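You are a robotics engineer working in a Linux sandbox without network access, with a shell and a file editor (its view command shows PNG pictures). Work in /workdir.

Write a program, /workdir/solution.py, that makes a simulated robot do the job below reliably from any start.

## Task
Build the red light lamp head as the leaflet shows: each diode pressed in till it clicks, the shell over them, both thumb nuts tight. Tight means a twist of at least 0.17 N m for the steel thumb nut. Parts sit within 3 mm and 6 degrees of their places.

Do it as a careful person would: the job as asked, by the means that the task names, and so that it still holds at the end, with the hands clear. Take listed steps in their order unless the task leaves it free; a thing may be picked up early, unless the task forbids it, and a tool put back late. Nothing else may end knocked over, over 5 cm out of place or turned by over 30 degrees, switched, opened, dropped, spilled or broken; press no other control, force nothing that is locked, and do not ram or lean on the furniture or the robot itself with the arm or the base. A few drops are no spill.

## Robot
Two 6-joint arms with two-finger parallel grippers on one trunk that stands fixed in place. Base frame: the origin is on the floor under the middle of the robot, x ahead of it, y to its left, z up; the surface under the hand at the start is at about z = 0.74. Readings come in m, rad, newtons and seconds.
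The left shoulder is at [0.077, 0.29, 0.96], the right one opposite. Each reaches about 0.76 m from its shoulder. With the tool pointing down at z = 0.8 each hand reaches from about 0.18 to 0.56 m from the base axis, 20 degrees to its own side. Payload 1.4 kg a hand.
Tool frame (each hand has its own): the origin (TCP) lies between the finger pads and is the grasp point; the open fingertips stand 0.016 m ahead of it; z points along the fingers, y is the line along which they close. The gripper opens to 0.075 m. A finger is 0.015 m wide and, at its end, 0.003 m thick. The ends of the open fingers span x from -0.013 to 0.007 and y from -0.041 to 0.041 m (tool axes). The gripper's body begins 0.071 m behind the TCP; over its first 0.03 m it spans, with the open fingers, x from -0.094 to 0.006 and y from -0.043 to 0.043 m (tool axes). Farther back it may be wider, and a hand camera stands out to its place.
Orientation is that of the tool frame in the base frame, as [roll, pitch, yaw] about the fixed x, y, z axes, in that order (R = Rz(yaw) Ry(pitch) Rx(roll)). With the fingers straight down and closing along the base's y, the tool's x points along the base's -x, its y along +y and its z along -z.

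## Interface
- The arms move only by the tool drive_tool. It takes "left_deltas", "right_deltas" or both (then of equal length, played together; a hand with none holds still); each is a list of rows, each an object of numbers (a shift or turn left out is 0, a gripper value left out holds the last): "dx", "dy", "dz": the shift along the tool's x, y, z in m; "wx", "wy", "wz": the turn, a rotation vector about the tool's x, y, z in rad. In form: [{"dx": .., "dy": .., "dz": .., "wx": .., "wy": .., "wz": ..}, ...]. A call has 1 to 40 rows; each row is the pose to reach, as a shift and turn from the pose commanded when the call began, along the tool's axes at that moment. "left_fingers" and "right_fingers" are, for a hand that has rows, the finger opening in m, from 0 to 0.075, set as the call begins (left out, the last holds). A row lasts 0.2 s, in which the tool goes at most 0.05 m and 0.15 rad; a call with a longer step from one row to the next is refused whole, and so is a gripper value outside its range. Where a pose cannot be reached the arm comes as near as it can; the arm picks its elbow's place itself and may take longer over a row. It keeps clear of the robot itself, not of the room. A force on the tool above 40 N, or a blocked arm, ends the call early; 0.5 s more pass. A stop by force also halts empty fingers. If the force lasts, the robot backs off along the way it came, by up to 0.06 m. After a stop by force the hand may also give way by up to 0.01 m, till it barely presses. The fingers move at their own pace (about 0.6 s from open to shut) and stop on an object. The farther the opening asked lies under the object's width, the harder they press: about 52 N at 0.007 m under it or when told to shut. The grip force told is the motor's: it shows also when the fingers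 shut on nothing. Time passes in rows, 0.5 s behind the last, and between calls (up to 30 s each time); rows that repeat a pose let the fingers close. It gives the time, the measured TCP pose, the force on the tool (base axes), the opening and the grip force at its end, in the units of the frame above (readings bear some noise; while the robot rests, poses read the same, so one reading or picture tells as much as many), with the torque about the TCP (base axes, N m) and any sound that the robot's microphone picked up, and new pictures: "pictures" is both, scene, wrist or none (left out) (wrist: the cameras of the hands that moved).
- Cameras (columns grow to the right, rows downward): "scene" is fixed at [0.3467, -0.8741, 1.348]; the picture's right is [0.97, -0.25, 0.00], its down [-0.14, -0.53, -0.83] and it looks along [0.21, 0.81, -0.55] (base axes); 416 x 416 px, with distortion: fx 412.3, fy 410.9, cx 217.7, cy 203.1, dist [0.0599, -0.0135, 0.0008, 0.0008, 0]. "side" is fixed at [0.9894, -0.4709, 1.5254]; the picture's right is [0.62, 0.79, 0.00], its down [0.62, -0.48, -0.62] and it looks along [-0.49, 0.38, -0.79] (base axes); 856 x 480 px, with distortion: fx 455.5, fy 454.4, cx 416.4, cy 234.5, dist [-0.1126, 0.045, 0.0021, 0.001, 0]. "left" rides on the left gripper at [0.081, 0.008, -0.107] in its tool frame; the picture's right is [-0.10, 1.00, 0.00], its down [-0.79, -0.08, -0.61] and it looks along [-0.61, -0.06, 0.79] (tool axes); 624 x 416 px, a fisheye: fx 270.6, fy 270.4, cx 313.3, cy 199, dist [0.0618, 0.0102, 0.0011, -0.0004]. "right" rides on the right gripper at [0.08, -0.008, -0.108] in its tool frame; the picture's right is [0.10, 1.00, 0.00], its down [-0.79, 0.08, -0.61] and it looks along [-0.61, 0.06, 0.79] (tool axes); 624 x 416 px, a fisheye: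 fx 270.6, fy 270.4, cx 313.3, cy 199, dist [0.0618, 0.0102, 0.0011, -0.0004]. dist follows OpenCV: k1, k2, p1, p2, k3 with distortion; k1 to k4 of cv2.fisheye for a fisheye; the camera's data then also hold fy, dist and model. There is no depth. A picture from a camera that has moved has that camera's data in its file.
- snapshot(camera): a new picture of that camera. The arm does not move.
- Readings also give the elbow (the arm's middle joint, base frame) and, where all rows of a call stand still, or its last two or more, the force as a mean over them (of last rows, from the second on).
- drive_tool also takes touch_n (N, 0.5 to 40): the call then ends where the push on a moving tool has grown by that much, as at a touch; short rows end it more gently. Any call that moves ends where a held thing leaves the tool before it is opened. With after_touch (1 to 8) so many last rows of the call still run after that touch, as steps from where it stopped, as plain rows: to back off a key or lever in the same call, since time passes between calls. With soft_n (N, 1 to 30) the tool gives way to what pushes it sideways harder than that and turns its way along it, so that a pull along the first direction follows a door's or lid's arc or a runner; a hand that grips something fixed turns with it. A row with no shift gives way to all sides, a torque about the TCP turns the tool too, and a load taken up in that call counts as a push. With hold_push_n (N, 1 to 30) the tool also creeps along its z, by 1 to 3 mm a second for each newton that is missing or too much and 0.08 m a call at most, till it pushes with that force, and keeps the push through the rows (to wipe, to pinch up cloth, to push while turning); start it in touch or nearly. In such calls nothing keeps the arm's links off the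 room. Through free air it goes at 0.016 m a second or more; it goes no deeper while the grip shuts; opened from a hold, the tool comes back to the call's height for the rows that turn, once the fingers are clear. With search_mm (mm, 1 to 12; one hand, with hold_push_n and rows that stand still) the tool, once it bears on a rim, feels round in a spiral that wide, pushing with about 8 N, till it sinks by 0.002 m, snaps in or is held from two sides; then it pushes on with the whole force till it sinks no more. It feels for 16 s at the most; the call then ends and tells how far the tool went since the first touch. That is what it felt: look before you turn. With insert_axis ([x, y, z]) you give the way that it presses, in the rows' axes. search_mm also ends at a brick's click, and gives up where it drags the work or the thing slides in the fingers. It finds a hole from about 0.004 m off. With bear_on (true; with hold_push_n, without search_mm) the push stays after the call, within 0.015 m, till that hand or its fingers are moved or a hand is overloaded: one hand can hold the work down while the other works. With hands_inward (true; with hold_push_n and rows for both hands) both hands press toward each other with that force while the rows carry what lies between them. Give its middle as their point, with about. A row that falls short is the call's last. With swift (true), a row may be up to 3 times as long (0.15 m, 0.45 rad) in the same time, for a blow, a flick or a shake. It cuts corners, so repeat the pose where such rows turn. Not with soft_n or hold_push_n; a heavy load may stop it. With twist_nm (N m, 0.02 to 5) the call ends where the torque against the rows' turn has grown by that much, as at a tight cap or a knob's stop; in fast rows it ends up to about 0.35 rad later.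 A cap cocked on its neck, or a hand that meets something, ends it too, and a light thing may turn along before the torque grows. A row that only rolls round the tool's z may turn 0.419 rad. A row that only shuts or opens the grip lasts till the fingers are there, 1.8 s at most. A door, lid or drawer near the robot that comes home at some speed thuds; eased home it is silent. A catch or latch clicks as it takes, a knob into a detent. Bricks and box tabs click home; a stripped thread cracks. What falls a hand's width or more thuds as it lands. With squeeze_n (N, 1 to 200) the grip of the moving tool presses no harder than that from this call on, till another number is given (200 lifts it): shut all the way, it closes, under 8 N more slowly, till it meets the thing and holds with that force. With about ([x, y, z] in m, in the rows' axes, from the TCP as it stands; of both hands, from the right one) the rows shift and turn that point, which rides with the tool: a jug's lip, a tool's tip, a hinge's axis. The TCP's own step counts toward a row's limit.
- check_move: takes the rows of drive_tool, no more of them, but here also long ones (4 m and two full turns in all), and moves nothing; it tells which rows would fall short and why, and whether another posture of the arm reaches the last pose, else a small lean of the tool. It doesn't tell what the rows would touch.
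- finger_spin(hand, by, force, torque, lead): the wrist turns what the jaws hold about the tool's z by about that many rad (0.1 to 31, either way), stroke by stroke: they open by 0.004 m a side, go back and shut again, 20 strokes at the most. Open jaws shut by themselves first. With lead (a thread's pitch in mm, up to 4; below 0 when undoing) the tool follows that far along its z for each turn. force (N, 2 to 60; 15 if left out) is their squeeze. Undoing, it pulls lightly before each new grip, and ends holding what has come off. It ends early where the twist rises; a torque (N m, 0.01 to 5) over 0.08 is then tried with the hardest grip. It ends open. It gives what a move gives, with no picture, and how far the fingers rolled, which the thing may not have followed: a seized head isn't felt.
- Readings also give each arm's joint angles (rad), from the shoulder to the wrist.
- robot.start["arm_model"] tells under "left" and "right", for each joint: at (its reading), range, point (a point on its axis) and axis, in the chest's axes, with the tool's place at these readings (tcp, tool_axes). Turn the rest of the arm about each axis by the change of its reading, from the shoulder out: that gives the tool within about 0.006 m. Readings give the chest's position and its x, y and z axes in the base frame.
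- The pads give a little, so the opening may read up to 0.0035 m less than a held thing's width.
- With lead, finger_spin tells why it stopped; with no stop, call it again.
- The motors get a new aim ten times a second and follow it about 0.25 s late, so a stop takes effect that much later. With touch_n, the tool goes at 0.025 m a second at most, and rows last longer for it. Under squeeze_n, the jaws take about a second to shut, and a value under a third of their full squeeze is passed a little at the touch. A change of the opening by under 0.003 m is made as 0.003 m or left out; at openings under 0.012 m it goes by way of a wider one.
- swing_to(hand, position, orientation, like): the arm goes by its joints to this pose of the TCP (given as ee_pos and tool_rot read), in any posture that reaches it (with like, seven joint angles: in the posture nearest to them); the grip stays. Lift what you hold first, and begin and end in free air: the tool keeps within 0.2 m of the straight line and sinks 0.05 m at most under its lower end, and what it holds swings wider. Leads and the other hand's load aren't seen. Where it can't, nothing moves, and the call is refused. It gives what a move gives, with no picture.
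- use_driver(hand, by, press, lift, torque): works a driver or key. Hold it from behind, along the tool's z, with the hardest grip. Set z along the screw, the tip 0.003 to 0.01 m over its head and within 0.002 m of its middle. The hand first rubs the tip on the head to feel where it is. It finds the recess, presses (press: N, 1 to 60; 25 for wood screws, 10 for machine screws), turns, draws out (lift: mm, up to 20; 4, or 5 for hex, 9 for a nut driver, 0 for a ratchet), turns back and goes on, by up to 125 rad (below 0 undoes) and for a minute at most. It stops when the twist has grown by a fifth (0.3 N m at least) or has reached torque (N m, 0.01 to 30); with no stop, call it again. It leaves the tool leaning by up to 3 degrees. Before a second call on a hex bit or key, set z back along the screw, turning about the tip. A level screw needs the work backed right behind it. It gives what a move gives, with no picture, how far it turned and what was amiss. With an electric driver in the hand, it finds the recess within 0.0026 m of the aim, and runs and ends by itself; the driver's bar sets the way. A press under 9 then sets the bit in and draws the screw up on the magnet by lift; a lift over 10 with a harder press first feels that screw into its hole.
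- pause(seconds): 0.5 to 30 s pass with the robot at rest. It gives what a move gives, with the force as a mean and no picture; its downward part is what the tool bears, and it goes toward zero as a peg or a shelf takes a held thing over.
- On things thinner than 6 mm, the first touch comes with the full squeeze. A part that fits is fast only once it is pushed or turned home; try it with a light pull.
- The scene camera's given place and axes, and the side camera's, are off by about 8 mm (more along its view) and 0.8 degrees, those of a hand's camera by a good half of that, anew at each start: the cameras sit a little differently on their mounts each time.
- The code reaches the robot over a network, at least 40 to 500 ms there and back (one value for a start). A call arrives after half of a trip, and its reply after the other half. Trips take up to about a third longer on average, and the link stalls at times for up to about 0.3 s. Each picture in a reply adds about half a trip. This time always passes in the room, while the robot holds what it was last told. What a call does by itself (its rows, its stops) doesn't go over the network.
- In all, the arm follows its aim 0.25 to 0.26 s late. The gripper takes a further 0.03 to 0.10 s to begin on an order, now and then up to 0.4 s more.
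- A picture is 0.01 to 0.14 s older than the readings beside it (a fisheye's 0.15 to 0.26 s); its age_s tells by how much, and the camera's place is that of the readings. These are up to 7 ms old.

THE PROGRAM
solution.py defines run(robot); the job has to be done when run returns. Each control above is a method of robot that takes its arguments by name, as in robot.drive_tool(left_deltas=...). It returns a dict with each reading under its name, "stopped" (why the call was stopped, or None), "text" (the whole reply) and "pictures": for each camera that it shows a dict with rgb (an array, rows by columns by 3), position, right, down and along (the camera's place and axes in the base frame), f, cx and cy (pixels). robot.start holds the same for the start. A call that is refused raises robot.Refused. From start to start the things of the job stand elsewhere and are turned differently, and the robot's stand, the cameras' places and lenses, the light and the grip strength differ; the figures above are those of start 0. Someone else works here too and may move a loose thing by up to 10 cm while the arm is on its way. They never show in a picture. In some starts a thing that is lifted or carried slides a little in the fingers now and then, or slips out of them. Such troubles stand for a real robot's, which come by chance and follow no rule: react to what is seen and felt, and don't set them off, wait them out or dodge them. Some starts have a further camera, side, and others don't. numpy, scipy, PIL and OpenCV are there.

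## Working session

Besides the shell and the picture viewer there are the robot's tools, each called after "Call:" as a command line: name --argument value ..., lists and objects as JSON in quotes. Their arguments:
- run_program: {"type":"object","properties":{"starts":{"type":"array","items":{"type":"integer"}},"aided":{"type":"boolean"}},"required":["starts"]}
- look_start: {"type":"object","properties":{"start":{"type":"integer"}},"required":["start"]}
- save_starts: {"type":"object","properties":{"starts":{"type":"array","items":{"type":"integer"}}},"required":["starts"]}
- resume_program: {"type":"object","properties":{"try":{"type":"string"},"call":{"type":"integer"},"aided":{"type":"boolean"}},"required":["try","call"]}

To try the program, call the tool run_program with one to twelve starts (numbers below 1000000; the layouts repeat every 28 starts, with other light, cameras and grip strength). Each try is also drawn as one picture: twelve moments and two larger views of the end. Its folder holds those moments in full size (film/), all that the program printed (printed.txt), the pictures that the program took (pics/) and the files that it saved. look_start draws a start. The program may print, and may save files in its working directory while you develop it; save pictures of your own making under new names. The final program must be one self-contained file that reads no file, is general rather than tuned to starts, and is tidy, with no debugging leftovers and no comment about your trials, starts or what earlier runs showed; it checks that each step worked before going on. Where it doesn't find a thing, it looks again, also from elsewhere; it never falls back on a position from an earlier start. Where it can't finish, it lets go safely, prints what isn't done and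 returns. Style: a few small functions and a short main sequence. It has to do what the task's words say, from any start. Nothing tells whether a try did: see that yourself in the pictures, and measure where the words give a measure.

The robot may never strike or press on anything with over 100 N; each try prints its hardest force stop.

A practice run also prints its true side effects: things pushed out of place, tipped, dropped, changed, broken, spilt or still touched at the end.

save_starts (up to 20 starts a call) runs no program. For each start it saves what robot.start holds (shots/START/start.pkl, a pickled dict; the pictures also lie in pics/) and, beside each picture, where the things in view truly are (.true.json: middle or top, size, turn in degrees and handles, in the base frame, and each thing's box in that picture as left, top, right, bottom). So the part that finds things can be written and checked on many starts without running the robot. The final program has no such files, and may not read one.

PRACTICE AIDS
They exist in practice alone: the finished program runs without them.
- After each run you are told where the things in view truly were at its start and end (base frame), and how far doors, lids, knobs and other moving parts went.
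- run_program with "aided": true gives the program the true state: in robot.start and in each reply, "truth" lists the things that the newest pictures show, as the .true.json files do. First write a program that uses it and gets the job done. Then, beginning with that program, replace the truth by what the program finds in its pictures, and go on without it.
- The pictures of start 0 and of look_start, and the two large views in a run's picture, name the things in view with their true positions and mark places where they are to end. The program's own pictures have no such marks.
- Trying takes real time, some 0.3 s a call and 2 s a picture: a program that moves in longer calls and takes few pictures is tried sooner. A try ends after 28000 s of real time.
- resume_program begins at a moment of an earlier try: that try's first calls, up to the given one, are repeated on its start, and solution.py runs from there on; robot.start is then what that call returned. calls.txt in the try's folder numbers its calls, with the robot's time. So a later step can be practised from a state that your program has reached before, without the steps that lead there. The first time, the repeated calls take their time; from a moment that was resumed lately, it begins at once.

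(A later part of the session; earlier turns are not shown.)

View /workdir/v/m.png

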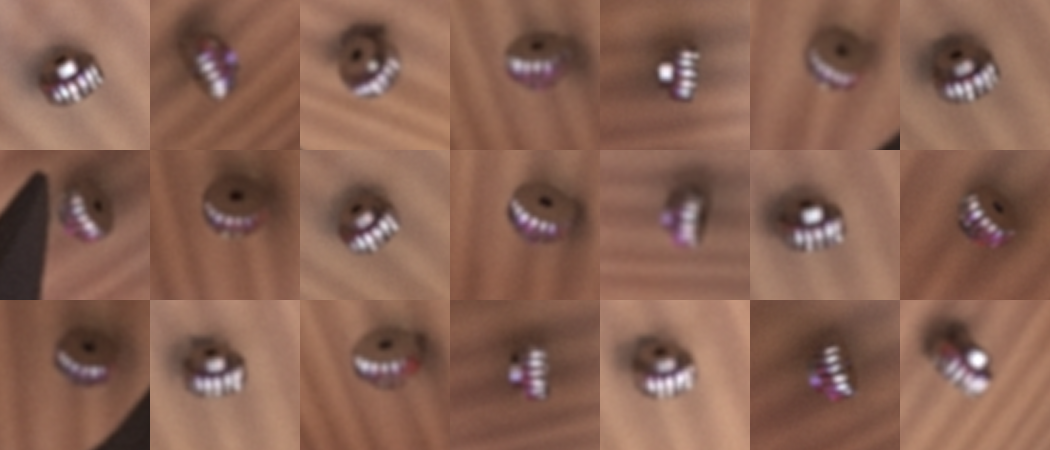

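```bash
cd /workdir/dev && wc -l *.py | tail -80 | head -100 | grep -v ' a[0-9]' ; cat partsv.py
```

```text
   187 arm.py
    76 calib.py
    88 cam.py
    72 diodes.py
   107 diodev.py
    72 fit.py
    98 geom.py
   197 handle.py
    20 ld.py
    33 main.py
    51 mock.py
   169 model.py
    15 mont.py
   161 nuts.py
   161 partsv.py
    84 room.py
    98 shell.py
    99 sinkv.py
   206 small.py
    20 x1.py
    24 x2.py
    10 x3.py
    23 x4.py
    42 x5.py
    36 x6.py
    52 x7.py
    64 xlog.py
    19 xs0.py
  3353 total
from diodev import *

# ---------------------------------------------------------------- the trays, the shell and the nuts in pictures

SHELL_HALF, NUT_HALF, NUT_NECK, NUT_RADIUS, FLOOR = 0.007, 0.007, -0.0025, 0.0123, 0.004
STUDS = np.array([[-0.078, 0, 0.054], [0.078, 0, 0.054]])
SEATS, SHELL_SEAT = SOCKETS + UP * 0.0055, pose(UP * (BOARD_TOP + SHELL_HALF))
HOLDER = np.array([(x, y, 13) for x in (-69, -23, 23, 69) for y in (-23, 23)]) * MM


def grey(rgb):
    return rgb[..., 2] - 0.75 * rgb[..., 0]


def bright(rgb):
    return rgb.mean(-1)


def dark(rgb):
    return -rgb.mean(-1)


def holes(middles, radius):
    return [(middle + circle(16, radius), dark, 10) for middle in middles]


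def top_edge(kind, shade, count=80):
    return Thing(kind, None).corners()[24:48], shade, count


SHELL_EDGES = [top_edge('shell', bright, 40), (Thing('shell', None).corners(), bright, 40)]
PARTS = {'tray': [top_edge('tray', bright)] + holes(HOLDER, 0.004),
         'dish': [top_edge('dish', lambda rgb: 2 * grey(rgb))],
         'shell': [top_edge('shell', bright)] + holes(SOCKETS * [1, 1, 0] + UP * SHELL_HALF, 0.0092) + holes(STUDS * [1, 1, 0] + UP * SHELL_HALF, 0.0034),
         'lamp': SHELL_EDGES + [(np.r_[circle(16, 0.0092, SHELL_HALF), HEAD[24:] - UP * MM] + [x, y, 0], dark, 16) for x, y, _ in SOCKETS],
         'nut': [(circle(16, 0.0027, NUT_HALF), dark, 16)],
         'collar': [(circle(24, 0.008, NUT_HALF), norm, 16)]}


class Sink(Thing):
    """The heat sink with what has been fitted to it, and the places where it stood for the calibration."""

    def __init__(self):
        super().__init__('sink', on_table(0.45, -0.1))
        board = np.stack(grid(*np.outer(BOARD_HALF, [-1, 1]), [BOARD_TOP, BOARD_TOP - BOARD_THICK]), -1)
        self.parts = [(board, lambda rgb: rgb[..., 1] - rgb[..., 0], 60)]
        self.filled, self.covered, self.tight, self.places = [], False, 0, []

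    def add_diode(self, socket, colour):
        self.filled.append(socket)
        self.parts.append((HEAD + SEATS[socket], SHADES[colour], 14))
        self.solids.append((*SEATS[socket, :2] / MM, 8, 8, 8, 0, 45.5, 0))

    def add_shell(self):
        self.covered, self.parts = True, [(apply(SHELL_SEAT, points), shade, count) for points, shade, count in PARTS['lamp']]
        self.solids.append((0, 0, 95, 28, 0, 0, 41.5, 0))

    def add_nut(self, stud):
        self.tight += 1
        self.solids.append((*stud[:2] / MM, 12.3, 12.3, 12.3, 0, 55.5, 0))


def find_tray(views, kind, around):
    """The grey tray of the diodes or the blue one of the shell, in a list that is empty if it does not show."""
    patch = lambda rgb: np.clip(grey(rgb) / (rgb[..., 0] + 20) * 8 + 0.2, 0, 1)
    score, T = find_rectangle(views, patch, np.array(SOLIDS[kind][0][2:4]) * MM, 0.01, around, (0.15, 0.17))
    match, T, _ = fit_outline(views, PARTS[kind], T, ON_TABLE, (6, 4, 3, 2))
    say(kind, '%.2f %.2f' % (score, match), T[:2, 3] * 1e3)  #dbg
    return [Thing(kind, T)] * int(score > 0.4 and match > 0.25)


def white(rgb):
    return np.clip((rgb.min(-1) / (np.percentile(rgb.min(-1), 98.5) + 1) - 0.6) * 5, 0, 1)


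def fit_shell(views, T, parts='shell'):
    match, T, _ = fit_outline(views, PARTS[parts], T, LEVEL, (6, 4, 3))
    return fit_outline(views, PARTS[parts], T, FREE, (4, 3, 2, 1.5))[:2]


def find_shell(views):
    """The loose shell, in a list that is empty if it does not show."""
    found = []
    for z in (FLOOR + SHELL_HALF, 0.05):
        T = find_rectangle(views, white, BOARD_HALF, z + SHELL_HALF, (0.42, -0.22), (0.2, 0.3))[1]
        found.append(fit_shell(views, shifted(T, UP * z)))
    match, T = max(found, key=lambda f: f[0])
    say('shell %.2f' % match, T[:3, 3] * 1e3, T[:3, 2] * 57)  #dbg
    return [Thing('shell', T)] * int(match > 0.45)


def light(rgb):
    return cv2.GaussianBlur(np.log(bright(rgb) + 15), (0, 0), 1)


def dots(rgb):
    """High where a picture with a pixel to the mm shows a nut's dark hole in an even face."""
    ring = cv2.circle(np.zeros((15, 15), np.uint8), (7, 7), 7, 1)
    return cv2.dilate(np.clip(cv2.erode(light(rgb), ring) - light(rgb), 0, 0.6), disc(1))


def glints(rgb):
    """High on the fine bright lines that the knurl of a tipped nut shows."""
    return cv2.morphologyEx(np.log(rgb[..., 2] + 15), cv2.MORPH_TOPHAT, disc(2))


def near_map(views, P, feature, blur):
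    """A feature of the pictures on a level grid of points, as the mean over the views that show each from near above."""
    total, count = 0, 0
    for view in views:
        rgb, seen = view.map(P)
        weight = cv2.erode(seen.astype(np.float32), disc(8)) * np.clip((0.38 - norm(P - view.eye)) / 0.1, 0, 1) * (unit(view.eye - P)[..., 2] > 0.5)
        total, count = total + feature(rgb) * weight, count + weight
    return cv2.GaussianBlur(total / (count + 0.2), (0, 0), blur)


def fit_flat_nut(views, p, floor):
    """The pose of a nut that lies on one of its faces near a point, or None; it is upside down if its collar shows."""
    T = fit_outline(views, PARTS['nut'], pose(p), UPRIGHT, (3, 2))[1]
    match, T, slides = fit_outline(views, PARTS['nut'], pose([*T[:2, 3], floor + NUT_HALF]), SLIDING, (2, 1.5, 1))
    with_collar = fit_outline(views, PARTS['nut'] + PARTS['collar'], T, FIXED, (1.2, 1), slides)[0]
    say('nut %.2f collar %.2f' % (match, with_collar - match / 2), T[:3, 3] * 1e3)  #dbg
    if match > 0.45:
        return T @ pose(R=rot([np.pi * (with_collar - match / 2 > 0.15), 0, 0]))


def fit_tipped_nut(views, p, floor):
    """The pose of a nut that stands or leans on its rim near a point, by its knurl and its holes, or None."""
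    x, y, heading, tilt = grid(*np.add.outer(p[:2], np.arange(-6, 6.1, 1.5) * MM), rad(np.arange(0, 360, 7.5)), rad([90, 46]))
    T = pose(np.stack([x, y, floor + np.sin(tilt) * NUT_RADIUS - np.cos(tilt) * NUT_NECK], -1), turn(heading) @ rot(np.outer(tilt, [0, 1, 0])))
    arc, knurl, hole = circle(24, NUT_RADIUS)[7:18], 0, 0
    for view in views:
        lines, lit = cv2.GaussianBlur(np.minimum(glints(view.rgb), 0.4), (0, 0), 1), light(view.rgb)
        at = lambda P, image: view.sample(view.pixels(apply(T, P)), image)
        toward = np.einsum('nij,ni->nj', T[:, :3, :3], unit(view.eye - T[:, :3, 3]))
        for z, weight in ((-5, -1 / 4), (-1, 1 / 3), (2.25, 1 / 3), (5.5, 1 / 3), (9.5, -1 / 4)):
            knurl += weight * np.mean(at(arc + UP * z * MM, lines) * np.clip(toward @ unit(arc).T, 0, 1), 1) / len(views)
        for z in (NUT_HALF, -NUT_HALF):
            darker = at(circle(8, 0.0055, z), lit).min(1) - at(circle(4, MM, z), lit).mean(1)
            hole += np.clip(darker, 0, 0.6) * np.clip(4 * np.sign(z) * toward[:, 2], 0, 1) / len(views)
    k = np.argmax(knurl + 0.15 * hole)
    say('tipped nut %.3f %.2f' % (knurl[k], hole[k]), T[k, :3, 3] * 1e3, T[k, :3, 2] * 10, len(views))  #dbg
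    if knurl[k] > 0.035 and hole[k] > 0.08:
        return T[k]


def find_nuts(views, around, reach, things):
    """The loose nuts that the views show; once their turn has come, also those that have fallen onto their rim."""
    planes = [plane(on_table(*around), z, reach, MM) for z in (2 * NUT_HALF, 2 * NUT_HALF + FLOOR)]
    scores = [near_map(views, P, dots, 1) for P in planes]
    spots = [(planes[np.argmax(scores, 0)[k]][k] - UP * NUT_HALF, fit_flat_nut) for k in peaks(np.max(scores, 0), 0.25, 20)]
    if of_kind(things, 'sink')[0].covered:
        spots += [(planes[1][k], fit_tipped_nut) for k in peaks(near_map(views, planes[1], glints, 5), 0.08, 20)]
    nuts, others = [], of_kind(things, 'sink', 'shell', 'tray')
    for p, fit in spots:
        showing = [view for view in views if view.map(p + circle(4, 0.006, NUT_HALF))[1].all() and norm(view.eye - p) < 0.4]
        if showing and BEAM_X < p[0] < LEAFLET_X - 0.015 and all(t.distance(p[None]) > 0.009 for t in others + nuts):
            in_dish = any((abs(apply(inv(t.T), p)[:2]) < np.array(SOLIDS['dish'][0][2:4]) * MM).all() for t in of_kind(things, 'dish'))
            T = fit(showing, p, TABLE + FLOOR * in_dish)
            nuts += [] if T is None else [Thing('nut', T, 'steel')]
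    return nuts
```

```bash
cd /workdir/dev && cat nuts.py main.py small.py
```

```text
from shell import *

# ---------------------------------------------------------------- step 5: the thumb nuts

# A nut drops onto its stud till the thread takes, so far above its seat; it then runs freely for most of that.
THREAD, PITCH, FREE_RUN = 0.005, 0.0008, 34
# The twist that a nut has to withstand, with a margin over the 0.17 N m asked for.
TIGHT = 0.23
NUT_SEAT, NUT_IN_HAND, NUT_OPENING = BOARD_TOP + 2 * SHELL_HALF + NUT_HALF, 0.0155, 2 * NUT_RADIUS + 0.014


def roll_range(arm, sink, p):
    """The first and last heading of the widest clockwise turn that the upright hand can make at a point."""
    headings = arm.outward(p) + np.arange(2.3, -2.3, -0.05)
    blocked = np.flatnonzero(np.r_[True, arm.rate(pose(p, facing(headings)), BODY, 0.015, [sink]) > 0.5, True])
    k = np.diff(blocked).argmax()
    if blocked[k + 1] - blocked[k] < 20:
        raise Stuck('the hand cannot turn a nut where the lamp stands')
    return headings[blocked[k]], headings[blocked[k + 1] - 2]


def heading_near(arm, like):
    """The upright hand's heading, within half a turn of a given one."""
    return like + np.angle(np.exp(1j * (yaw_of(arm.T) + np.pi - like)))


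def roll(arm, p, first, last, **options):
    """Turns the upright hand about a point from one heading to another; gives how far it got clockwise."""
    arm.follow(pose(p, facing(np.r_[np.linspace(first, last, int(abs(last - first) / 0.13) + 2)[1:], last])), **options)
    return first - heading_near(arm, (first + last) / 2)


class Nut:
    """A nut on its stud: which arm has turned it how far, and the twists that the wrist read while it ran freely."""

    def __init__(self, sink, stud):
        self.sink, self.stud, self.arm, self.turned, self.idle = sink, stud, None, 0, []

    @property
    def middle(self):
        return self.stud * [1, 1, 0] + UP * (NUT_SEAT + max(THREAD - self.turned * PITCH / (2 * np.pi), 0))


def start_nut(arm, nut):
    """Drops the upright nut in the hand onto its stud and turns it till the thread takes; tells whether it went on."""
    nut.arm, nut.turned, nut.idle = arm, 0, []
    first, last = roll_range(arm, nut.sink, apply(nut.sink.T, nut.middle) + UP * NUT_IN_HAND)
    home = hover(arm, nut.sink, nut.middle, first)
    if home is None:
        return False
    arm.push(7, search_mm=4)
    say('   dropped', (arm.T - home)[:3, 3] * 1e3, arm.force)  #dbg
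    if arm.T[2, 3] - home[2, 3] > 0.004 or not holds(arm):
        arm.rise(0.03)
        return False
    nut.turned = roll(arm, arm.T[:3, 3], first, last, hold_push_n=5)
    say('   first turn %.1f' % nut.turned, (arm.T - home)[:3, 3] * 1e3, arm.force, arm.moment * 100)  #dbg
    release_nut(arm)
    return True


def release_nut(arm):
    arm.push(1.5)
    arm.drive([shifted(arm.aim, UP * 0.002)] * 3, NUT_OPENING)
    arm.held = None
    arm.rise(0.012)
    arm.catch_up()


def turn_back(arm, sink, grip):
    """Turns the open hand back above a point of the lamp; gives that point as a picture shows it, and the range of the turn."""
    for _ in range(5):
        p = apply(sink.T, grip)
        first, last = roll_range(arm, sink, p)
        if norm(arm.T[:3, 3] - p - UP * 0.014) > 0.015:
            arm.travel(pose(p + UP * 0.03, facing(first)), fingers=NUT_OPENING)
        roll(arm, p + UP * 0.014, heading_near(arm, (first + last) / 2), first)
        arm.catch_up()
        S = search_sink(arm.look(), sink, 0.12)
        if S is not None and norm(apply(S, grip) - p) < 0.01:
            return apply(S, grip), first, last
        say('   no lamp %.2f' % sink.match)  #dbg
        arm.rise(0.03)
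        refind_sink(arm, sink)
    return p, first, last


def grip_nut(arm, nut):
    """Grips a nut on its stud with the wrist turned back; gives the hand's place and the range of its turn, or None."""
    for _ in range(3):
        p, first, last = turn_back(arm, nut.sink, nut.middle + UP * NUT_IN_HAND)
        say('   regrip t=%.0f match %.2f yaw %.1f' % (arm.reply['clock'], nut.sink.match, np.degrees(yaw_of(nut.sink.T))), p * 1e3, truth_of('sink', 'nut', p))  #dbg
        T = pose(p, facing(first))
        arm.follow([pose(np.r_[p[:2], arm.T[2, 3]], T[:3, :3]), shifted(T, UP * 0.012), T, T], pace=0.005)
        arm.settle(T, tries=2)
        arm.grip(0)
        if abs(arm.opening + 0.0012 - 2 * NUT_RADIUS) < 0.003:
            return p, first, last
        say('   bad grip', arm.opening)  #dbg
        release_nut(arm)


def run_down(arm, nut):
    """Turns a started nut in long light strokes to just above its seat; tells whether it stayed on its stud."""
    for _ in range(40):
        grip = grip_nut(arm, nut)
        if not grip:
            return False
        p, first, last = grip
        nut.turned += roll(arm, p, first, max(last, first + nut.turned - FREE_RUN), hold_push_n=4)
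        nut.idle.append(arm.torque)
        say('   stroke to %.1f' % nut.turned, (arm.T[:3, 3] - p) * 1e3, arm.force, 'Mz %.2f' % arm.torque)  #dbg
        release_nut(arm)
        if nut.turned > FREE_RUN - 0.5:
            return True
    raise Stuck('a nut could not be turned')


def twist_on(arm, nut, p, heading, last):
    """Turns the gripped nut by small steps, bearing down so that the lamp stays; yields the twist against each step."""
    resisted = 0
    arm.push(14)
    while heading - 0.2 > last and resisted < 6 and arm.T[2, 3] > p[2] - 0.005 and not arm.reply['stopped']:
        turned = roll(arm, np.r_[p[:2], arm.T[2, 3]], heading, heading - 0.2, hold_push_n=14 + resisted)
        felt = arm.torque - np.median(nut.idle)
        heading, nut.turned, resisted = heading - turned, nut.turned + turned, resisted + (felt > TIGHT / 2)
        say('   step %.2f turned %.1f twist %.2f' % (turned, nut.turned, felt), (arm.T[:3, 3] - p) * 1e3, arm.force, 'open %.1f' % (arm.opening * 1e3))  #dbg
        yield felt


def tighten(arm, nut):
    """Turns a nut on till it has withstood the twist twice; tells whether it did."""
    withstood = 0
    for _ in range(20):
        grip = grip_nut(arm, nut)
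        if not grip:
            return False
        for felt in twist_on(arm, nut, *grip):
            withstood += felt > TIGHT
            if withstood == 2:
                break
        release_nut(arm)
        if withstood == 2:
            if VIEWS[-1].truth: arm.look(); say('   tight', truth_of('sink', 'nut', grip[0]))  #dbg
            arm.rise(0.03)
            return True
    raise Stuck('a nut did not get tight')


def fit_nuts(left, right, sink):
    """Fits both nuts, and goes over the first again since the second may have eased it."""
    nuts = [Nut(sink, stud) for stud in STUDS]
    for nut in nuts:
        TAG[0] = 'nut%d' % (nut.stud[0] > 0)  #dbg
        draw_sink_near(left, right, sink)
        fit_part(left, right, sink, 'nut', 'steel', lambda arm: start_nut(arm, nut) and run_down(arm, nut) and tighten(arm, nut))
        sink.add_nut(nut.stud)
        say('DONE nut', 'real %.0f' % (time.time() - T0))  #dbg
    draw_sink_near(left, right, sink)
    if not tighten(nuts[0].arm, nuts[0]):
        raise Stuck('the first nut could not be checked again')
from nuts import *

# ---------------------------------------------------------------- the job

def withdraw(arm):
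    """Lowers whatever the hand still holds till it rests, lets go, and takes the hand clear."""
    if holds(arm):
        arm.move(shifted(arm.T, UP * (TABLE + TIP - arm.T[2, 3])), pace=0.004, touch_n=3)
        let_go(arm, arm.held.width + 0.016)
    if not arm.parked:
        arm.rise(0.03)
        arm.park()


def run(robot):
    np.random.seed(0)
    sink = Sink()
    things = [sink]
    left, right = Arm(robot, 'left', things), Arm(robot, 'right', things)
    left.other, right.other = right, left
    try:
        prepare(robot, left, right, sink)
        fit_diodes(left, right, sink)
        keep(left, right, sink, 'diodes')  #dbg
        fit_the_shell(left, right, sink)
        keep(left, right, sink, 'shell')  #dbg
        fit_nuts(left, right, sink)
    except (Stuck, robot.Refused) as reason:
        print('Not done: %s. Still to fit: %d diodes, %d shell, %d nuts.' % (reason, len(SOCKETS) - len(sink.filled), not sink.covered, len(STUDS) - sink.tight))
    finally:  #dbg
        dump(S=sink.T, models=(left.model.x, right.model.x), kept=KEPT)  #dbg
    withdraw(left)
    withdraw(right)
from handle import *

# ---------------------------------------------------------------- bringing a diode or a nut upright into an upright hand

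# The hand's tilts at which it can stand a thing on the table.
STANDING = rad([-41, 53])


def round_grasps(middle, side, foot, radius):
    """Ways to hold a round thing across its side (from, to along its axis): its pose in the hand, the tilt, a cost, the width."""
    tilts = np.r_[-130:-55:10, -48:-35:2, -30:41:10, 44:55:3, 60:121:10, 140]
    tilt, x, z = grid(rad(tilts), np.arange(-6, 7, 3) * MM, np.arange(9, 18.1, 1.5) * MM)
    grasps = pose(np.stack([x, 0 * x, z], -1), facing(0 * tilt, tilt).swapaxes(1, 2)) @ pose(-UP * middle)
    x_on, _, z_on = apply(grasps, np.outer(np.linspace(*side, 14), UP)).transpose(2, 0, 1)
    inside = np.min([TIP - z_on, FINGER_BACK - x_on, (x_on - FINGER[0, 1] + 0.91 * (TIP - z_on)) * 0.74], 0)
    contact, stands = np.clip(inside / MM / 4 + 0.55, 0, 1).sum(1), (tilt > STANDING[0]) & (tilt < STANDING[1])
    cost = 8 / (contact + 0.5) + np.where(stands, 1.5 * (tilt != 0) + 0.5 * abs(tilt), 6 + 0.5 * abs(np.cos(tilt)))
    usable = (contact > 2.5) & ((tilt != 0) | ((x == 0) & (abs(z - 0.014) < 0.0025)))
    fingers = apply(inv(grasps), finger_points(0))
    usable &= np.where(stands, fingers[..., 2].min(1) > foot + 0.002, (fingers[..., 0].T * np.sign(tilt)).max(0) < radius + 0.001)
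    return grasps[usable], tilt[usable], cost[usable], np.full(usable.sum(), 2 * radius)


def grasps_of(kind):
    """Poses of a diode or nut in the hand, with the hand's tilt at which it is upright, a cost, and the width held."""
    if kind == 'nut':
        return round_grasps(0, (NUT_NECK, NUT_HALF), -NUT_HALF, NUT_RADIUS)
    grasps, tilt, cost, width = round_grasps(HEAD_MIDDLE, (-0.005, 0.008), -HALF_LENGTH, RADIUS)
    ends = np.array([pose([x * MM, 0, z * MM], rot([s * np.pi / 2, 0, 0])) for x in (-2, 0, 2) for z in (11, 13) for s in (-1, 1)])
    ones = np.ones(len(ends))
    return np.r_[grasps, ends], np.r_[tilt, ones * np.pi], np.r_[cost, ones * 9], np.r_[width, ones * 2 * HALF_LENGTH]


def plan_grasp(arm, thing):
    """Notes the best way to take a diode or nut, and gives the opening to approach it with, or None."""
    grasps, tilt, cost, width = grasps_of(thing.kind)
    k, spin, slack = grid(np.arange(len(grasps)), rad(np.arange(0, 360, 15)), (0.008, 0.014))
    spun = thing.T @ pose(R=turn(spin))
    poses = spun @ inv(grasps[k])
    cost = cost[k] + 0.6 * (slack < 0.01) + 0.5 * abs(poses[:, 2, 1]) + np.random.uniform(0, max(thing.tries, 0), len(grasps))[k]
    cost[(poses[:, 2, 2] > -0.55) | (apply(poses, BODY)[..., 2].min(1) < TABLE + 0.001)] = np.inf

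    def further(some):
        extra, others = np.zeros(len(some)), [t for t in arm.things if t is not thing]
        for held, wide in set(zip(width[k[some]], slack[some])):
            these = (width[k[some]] == held) & (slack[some] == wide)
            points = np.r_[hand_points(held + wide), finger_points(held)[:80]]
            blocked = clearance(others, shifted(poses[some[these]], UP * 0.012), points, 0.003) < 0.001
            extra[these] = np.where(blocked, np.inf, arm.rate(poses[some[these]], points, 0.003, [thing]))
        return extra

    best = arm.choose(poses, cost, further)
    if best is not None:
        say('   plan', arm.side, 'lean %.0f' % np.degrees(tilt[k[best]]), 'at', grasps[k[best]][:3, 3] * 1e3, 'w', width[k[best]], slack[best], 'tilt %.0f roll %.0f' % (np.degrees(np.arcsin(-poses[best][2, 0])), np.degrees(np.arcsin(poses[best][2, 1]))), 'cost %.1f of %.1f' % (cost[best], arm.cost))  #dbg
        thing.T, thing.grasp, thing.tilt, thing.width = spun[best], grasps[k[best]], tilt[k[best]], width[k[best]]
        return thing.width + slack[best]


def inspect(arm, thing):
    """Looks closely at a diode or nut and its neighbours; gives it as it is found now, or None."""
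    p, trays = thing.at, [t for t in of_kind(arm.things, 'tray', 'dish') if t.distance(thing.at[None]) < 0.03]
    views = arm.survey(p + circle(5, 0.012), 3 if trays and thing.kind == 'diode' else 2, 0.15)
    for tray in trays:
        match, T, _ = fit_outline(views, PARTS[tray.kind], tray.T, ON_TABLE, (5, 3, 2))
        tray.T = T if match > 0.3 else tray.T
    near = lambda t: t.kind == thing.kind and norm((t.at - p)[:2]) < 0.045
    found = [t for t in (find_diodes if thing.kind == 'diode' else find_nuts)(views, p[:2], (0.07, 0.07), arm.things) if near(t)]
    arm.things[:] = [t for t in arm.things if not near(t) and not any(t.kind == f.kind and norm(t.at - f.at) < 0.012 for f in found)] + found
    again = min((t for t in found if t.colour == thing.colour), key=lambda t: norm(t.at - p), default=None)
    if again:
        again.tries = thing.tries
        check(views[-1], again)  #dbg
    return again


def resting_pose(thing, stands):
    """The hand's pose over a spot of the table at which the held thing stands there, or else lies with its top toward -x."""
    radius, foot = thing.corners()[:, 0].max(), thing.corners()[:, 2].min()
    rest = pose(-UP * foot) if stands else pose(UP * radius, rot([0, -np.pi / 2, 0]))
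    spin, lean = grid(rad([0, 90, 180, 270]), np.arange(-0.14, 0.15, 0.02))
    poses = rest @ pose(R=turn(spin)) @ inv(pose(thing.grasp[:3, 3], rot(np.outer(lean, [0, 1, 0])) @ thing.grasp[:3, :3]))
    tight = np.maximum(1 - apply(poses, BODY)[..., 2].min(1) / 0.004, 0)
    return poses[np.argmin(20 * abs(lean) + 3 * tight ** 2 + 9 * (tight > 1) + 99 * (poses[:, 2, 2] > -0.55))]


def staging_pose(arm):
    """The hand's pose for standing the held diode or nut on the free table, or else for laying it there to be taken at a slant."""
    thing, sign, stands = arm.held, arm.chain.sign, STANDING[0] < arm.held.tilt < STANDING[1]
    x, y, heading = grid(np.arange(0.24, 0.47, 0.02), np.arange(0, 0.41, 0.02) * sign, rad(np.arange(-180, 180, 15)))
    spots, room = on_table(x, y, heading), np.r_[circle(12, 0.04, 0.012), circle(6, 0.02, 0.012), circle(1, 0, 0.012)]
    poses, points, p = spots @ resting_pose(thing, stands), hand_points(thing.width + 0.016), spots[:, :3, 3]
    then = pose(p + UP * 0.027, facing(arm.outward(p))) if stands else spots @ pose([-0.012, 0, 0.022], facing(0, rad(49)))
    further = lambda k: arm.rate(shifted(poses[k], UP * 0.002), points, 0.005) + arm.rate(then[k], points, 0.005) \
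        + np.where(clearance(arm.things, spots[k], room) < 0.011, 10, 0) + 6 * np.maximum(0.45 - arm.model.room(then[k]), 0)
    k = arm.choose(poses, 3 * np.hypot(x - 0.31, y + 0.06 - 0.14 * sign), further)
    if k is None:
        raise Stuck('no free place was found for a %s' % thing.kind)
    say('   stage at', spots[k][:2, 3] * 1e3, 'heading %.0f axis %.1f cost %.1f' % (np.degrees(heading[k]), np.degrees(np.arccos(min((poses[k] @ thing.grasp)[2, 2], 1))), arm.cost))  #dbg
    return poses[k]


def stage(arm):
    """Puts the held diode or nut on the table as the next to be taken; tells whether it was still held."""
    arm.held.tries = -2
    return set_down(arm, staging_pose)


def pick(arm, thing):
    """Takes a diode or nut with this arm, or with the other if this one finds no way; gives the arm that holds it, or None."""
    def sighted(view):
        if thing.kind == 'nut' and thing.T[2, 2] < 0.9:
            return thing.T
        match, T = align(view, head_parts(thing.colour) if thing.kind == 'diode' else PARTS['nut'], thing.T)
        return T if match > 0.35 else None

    for hand in (arm, arm.other):
        opening = plan_grasp(hand, thing)
        if opening:
            return hand if take(hand, thing, opening, 200, sighted) else None
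        say('   no plan', hand.side)  #dbg


def nudge(arm, thing):
    """If a diode lies with one end in a corner, slides it out along its axis with the shut fingertips; tells whether it did."""
    ways, others = np.outer([1, -1], unit(thing.T[:3, 2] * [1, 1, 0])), [t for t in arm.things if t is not thing]
    ahead = [clearance(others, pose(thing.at)[None], np.outer(np.arange(13, 33, 2) * MM, way))[0] for way in ways]
    if thing.kind != 'diode' or abs(thing.T[2, 2]) > 0.25 or not min(ahead) < 0.003 < max(ahead):
        return False
    way, points, (heading, tilt) = ways[np.argmax(ahead)], hand_points(0), grid(rad(np.arange(0, 360, 15)), rad([0, 15, 30, 45]))
    R = facing(heading, tilt)
    tips = np.c_[R[:, :2, 2] * TIP, apply(pose(R=R), points)[..., 2].min(1)]
    first, last = (pose(thing.at + UP * 0.004 + way * along - tips, R) for along in (-0.021, 0.011))
    k = arm.choose(first, tilt + abs(R[:, :, 0] @ way), lambda k: arm.rate(first[k], points, 0.003) + arm.rate(last[k], points, 0.003, [thing]))
    if k is None:
        return False
    arm.travel(shifted(first[k], UP * 0.02), fingers=0)
    arm.move(first[k], pace=0.004, touch_n=5)
    arm.settle(first[k], tries=3)
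    arm.move(last[k], pace=0.004, touch_n=8)
    say('   nudged', way, (arm.T - last[k])[:3, 3] * 1e3, 'tilt %.0f' % np.degrees(tilt[k]), arm.force)  #dbg
    arm.rise(0.03)
    thing.T, thing.tries = shifted(thing.T, way * 0.02), 0
    return True


def fetch(hand, sink, kind, colour):
    """Gives the arm that holds a diode or nut upright in its upright hand, by way of the table where that is needed."""
    lost, missed, in_the_way = False, [], None
    loose = lambda: [t for t in of_kind(hand.things, kind) if t.colour == colour]
    cost = lambda t: 0.15 * t.tries + norm(t.at - sink.at) - 0.5 * t.match + 0.3 * sum(norm(t.at - p) < 0.015 for p in missed)
    for _ in range(30):
        if lost or min((t.tries for t in loose()), default=9) > 2:
            survey(hand, sink)
        sought, in_the_way = in_the_way if in_the_way in hand.things else min(loose(), key=cost, default=None), None
        if not sought:
            continue
        arm = nearer_arm(hand, sought.at, 0.12)
        thing = inspect(arm, sought)
        if not thing:
            say('   not found', sought.at * 1e3)  #dbg
            missed.append(sought.at)
            lost = len(missed) % 3 == 0
            continue
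        ready = thing.colour == colour and thing.T[2, 2] > 0.999 and (thing.tries < 0 or norm(thing.at - sink.at) < 0.2)
        holder, thing.tries = pick(arm, thing), max(thing.tries, 0) + 1
        if holder and ready and thing.tilt == 0:
            return holder
        lost = not stage(holder) if holder else thing not in arm.things
        if not (holder or lost or nudge(arm, thing)) and thing.tries > 1:
            near = [t for t in of_kind(arm.things, kind) if t is not thing and norm(t.at - thing.at) < 0.05]
            in_the_way = min(near, key=lambda t: norm(t.at - thing.at) + 0.02 * t.tries, default=None)
    raise Stuck('no %s %s could be taken' % (colour, kind))


def hover(arm, sink, point, heading):
    """Brings the held thing's middle, or else the fingertips, to just above a point of the sink.

    Gives the hand's pose for that point, or None if the sink is not there or the thing was lost.
    """
    held = holds(arm)
    end = arm.held.grasp[:3, 3] if held else UP * TIP
    at = lambda S, height: pose(apply(S, point) + UP * height - facing(heading) @ end, facing(heading))
    arm.travel(at(sink.T, 0.038))
    if holds(arm) != held:
        return None
    arm.move(at(sink.T, 0.024))
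    S = resight_sink(arm.look(), sink)
    if S is None or holds(arm) != held:
        say('   no sink %.2f' % sink.match if S is None else '   lost')  #dbg
        return None
    arm.move(at(S, 0.012), pace=0.005)
    arm.settle(at(S, 0.012), 0.0005, 3)
    if held: check_hover(arm, sink, point, at(S, 0.012))  #dbg
    return at(S, 0) if holds(arm) == held else None


def fit_part(left, right, sink, kind, colour, put):
    """Fetches a diode or nut till put, which is given the arm that holds it, has fitted it."""
    for _ in range(6):
        arm = fetch(left if kind == 'diode' else right, sink, kind, colour)
        if put(arm):
            return
        if not (holds(arm) and stage(arm)):
            survey(arm, sink)
        draw_sink_near(left, right, sink)
    raise Stuck('a %s %s could not be put in its place' % (colour, kind))
```

```bash
cd /workdir/dev && cat a49.py; echo ------; cat a50.py; echo ------; cat x7.py; echo -----; cat ld.py; cat b.sh sm.sh
```

```text
from ld import *
import builtins; OUT=[]; builtins.say=lambda *a:OUT.append(' '.join(map(str,a)))
from handle import *
import re
from multiprocessing import Pool
np.set_printoptions(precision=0)
def mk(kept):
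    sink=Sink(); sink.T=np.array(kept['sink']); sink.filled=list(range(8)); sink.add_shell()
    return [sink]+[Thing(k,np.array(T),c) for k,T,c in kept['things'] if k in('tray','dish')]
def job(r):
    LOG,V,kw=load(r,lambda v:v.tag.startswith('nut'))
    if 'shell' not in kw['kept']: return r,[]
    things=mk(kw['kept']['shell']); sink=things[0]; OUT.clear()
    L={int(n):np.array(p.split(),float)/1e3 for n,p in re.findall(r'nut\d t=\d+ v(\d+) steel \[(.*?)\]',open('/workdir/runs/%s/notes.txt'%r).read())}
    for i,v in enumerate(V):
        if v.opening>.07 or v.n in L or i%3==0: search_sink(v,sink,.12)
        if v.tag=='nut1' and not sink.tight: sink.add_nut(STUDS[0])
        if v.n in L:
            f=find_nuts([V[i-1],v],L[v.n][:2],(.07,.07),things); OUT.append('=> %s'%[int(t.T[2,2]) for t in f])
    o=[v for v in V if v.opening>.07][:14]
    return r,list(OUT)
if __name__=='__main__':
  for r in ('038_start57','038_start59','038_start61'):
    LOG,V,kw=load(r,lambda v:v.tag in('x1','s1','x2','s2'))
    sink=Sink(); sink.T=kw['S']; sink.covered=True
    things=[sink]+[Thing(k,T,c) for k,T,c in kw['things'] if k not in('nut','sink')]
    for step in (1,2):
        a,b,T0=kw['poses'][step]; W=[v for v in V if a<=v.n<b]
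        for vs,around,reach in ((W[0:2],T0[:2,3],(.07,.07)),(W[3:5],T0[:2,3],(.07,.07)),(W[1:3],T0[:2,3],(.07,.07)),(W[6:],(.42,-.09),(.25,.48))):
            OUT.clear(); f=find_nuts(vs,around,reach,things); print(r,step,[int(round(t.T[2,2])) for t in f],' | '.join(OUT))
  for r,o in Pool(2).imap(job,runs('034')+runs('035')+runs('036')): print(r,' | '.join(re.sub(r'^nut (.*) collar (.*) \[.*',r'\1/\2',x) for x in o))
------
from ld import *
import builtins; builtins.say=lambda *a:0
from handle import *
import re
np.set_printoptions(precision=2)
ims=[]
p=np.array([.3185,-.2595,.758])
LOG,V,kw=load('039_start20',lambda v:1640<v.clock<2000 or 1225<v.clock<1277)
ends=[1276,1688,1748,1804,1867,1931,1992]; t0=0
for t in ends:
    W=[v for v in V if t0<v.clock<=t+1][-12:]; t0=t+1
    P=plane(on_table(*p[:2]),.018,(.03,.03),MM); g=near_map(W,P,glints,5)
    sh=[v for v in W if v.map(p+circle(4,.006))[1].all() and norm(v.eye-p)<.4]
    print(t,'%.3f'%g.max(),[round(float(norm(v.eye-p)),2) for v in sh])
    for v in sh[:3]:
        u=v.pixels(p[None])[0]; rr=.03*v.f[0]/norm(v.eye-p); S=75
        M=np.array([[S/rr,0,S-u[0]*S/rr],[0,S/rr,S-u[1]*S/rr]]); ims.append(cv2.warpAffine(v.rgb,M,(2*S,2*S),flags=cv2.INTER_CUBIC))
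save(ims,7)
------
from nuts import *

# ---------------------------------------------------------------- the job

def withdraw(arm):
    """Lowers whatever the hand still holds till it rests, lets go, and takes the hand clear."""
    if holds(arm):
        arm.move(shifted(arm.T, UP * (TABLE + TIP - arm.T[2, 3])), pace=0.004, touch_n=3)
        let_go(arm, arm.held.width + 0.016)
    if not arm.parked:
        arm.rise(0.03)
        arm.park()


def upset(left, right, sink):
    global align
    for steps in (2, 1):
        TAG[0] = 'upset%d' % steps
        arm = fetch(right, sink, 'nut', 'steel'); nut = arm.held; stage(arm)
        real = align
        align = lambda view, parts, T, *a: (1, T)
        nut.T = pose(nut.at + UP * 0.001, rot([np.pi, 0, 0]))
        for step in range(steps):
            nut.tries = 0
            holder = pick(arm, nut)
            if holder: stage(holder)
        align = real
        nut.tries, nut.match = 2, 0
    TAG[0] = 'upset'
    survey(right, sink)


def run(robot):
    np.random.seed(0)
    sink = Sink()
    things = [sink]
    left, right = Arm(robot, 'left', things), Arm(robot, 'right', things)
    left.other, right.other = right, left
    try:
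        prepare(robot, left, right, sink)
        fit_diodes(left, right, sink)
        keep(left, right, sink, 'diodes')  #dbg
        fit_the_shell(left, right, sink)
        keep(left, right, sink, 'shell')  #dbg
        upset(left, right, sink)
        fit_nuts(left, right, sink)
    except (Stuck, robot.Refused) as reason:
        print('Not done: %s. Still to fit: %d diodes, %d shell, %d nuts.' % (reason, len(SOCKETS) - len(sink.filled), not sink.covered, len(STUDS) - sink.tight))
    finally:  #dbg
        dump(S=sink.T, models=(left.model.x, right.model.x), kept=KEPT)  #dbg
    withdraw(left)
    withdraw(right)
-----
import pickle, sys, glob, time
from room import *
np.set_printoptions(precision=1, suppress=True, linewidth=200)
def load(run, which=None):
    LOG, V, kw = pickle.load(open('/workdir/runs/%s/log.pkl' % run, 'rb'))
    views = []
    for d in V:
        v = View.__new__(View); v.__dict__.update(d)
        if not which or which(v):
            v.rgb = (cv2.imdecode(v.image, 1) if v.rgb is None else v.rgb).astype(np.float32)
            v.free = np.ones(v.rgb.shape[:2], np.float32)
            v.hide(apply(inv(inv(v.tool) @ v.T if not hasattr(v, 'mount') else v.mount), P) for P in hand_outlines(v.opening))
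            views.append(v)
    return LOG, views, kw
def runs(prefix):
    return sorted((p.split('/')[-2] for p in glob.glob('/workdir/runs/%s*/log.pkl' % prefix)), key=lambda r: (r[:3], int(r.split('start')[1])))
def save(ims, cols, name='m'):
    ims = [np.clip(i, 0, 255).astype(np.uint8) for i in ims]
    ims += [ims[0] * 0] * (-len(ims) % cols)
    cv2.imwrite('/workdir/v/%s.png' % name, np.vstack([np.hstack(ims[i:i + cols]) for i in range(0, len(ims), cols)])[..., ::-1])
cd /workdir/dev; ./mk.sh geom.py cam.py sinkv.py room.py fit.py diodev.py partsv.py model.py arm.py calib.py handle.py small.py diodes.py shell.py nuts.py $EXTRA $([ -z "$FINAL" ] && echo xlog.py) ${1:-main.py}
#!/bin/bash
# summary of a run
cd /workdir/runs
for d in $1_start*; do echo "=== $d: $(cat $d/printed.txt | head -5 | cut -c1-300)"; grep -n -i "LOST\|no plan\|not found\|not there\|no click\|no sink\|no lamp\|bad grip\|tight way\|not seen\|crack\|thud\|by force\|blocked\|poked\|leant\|nudged\|limit\|left the tool\|reach\|DONE shell\|DONE nut\|^survey" $d/notes.txt | sed 's/\(survey t=[0-9]*\).*/\1/' | cut -c1-${2:-110} | tr -s ' ' | tr '\n' '|'; echo; done
```

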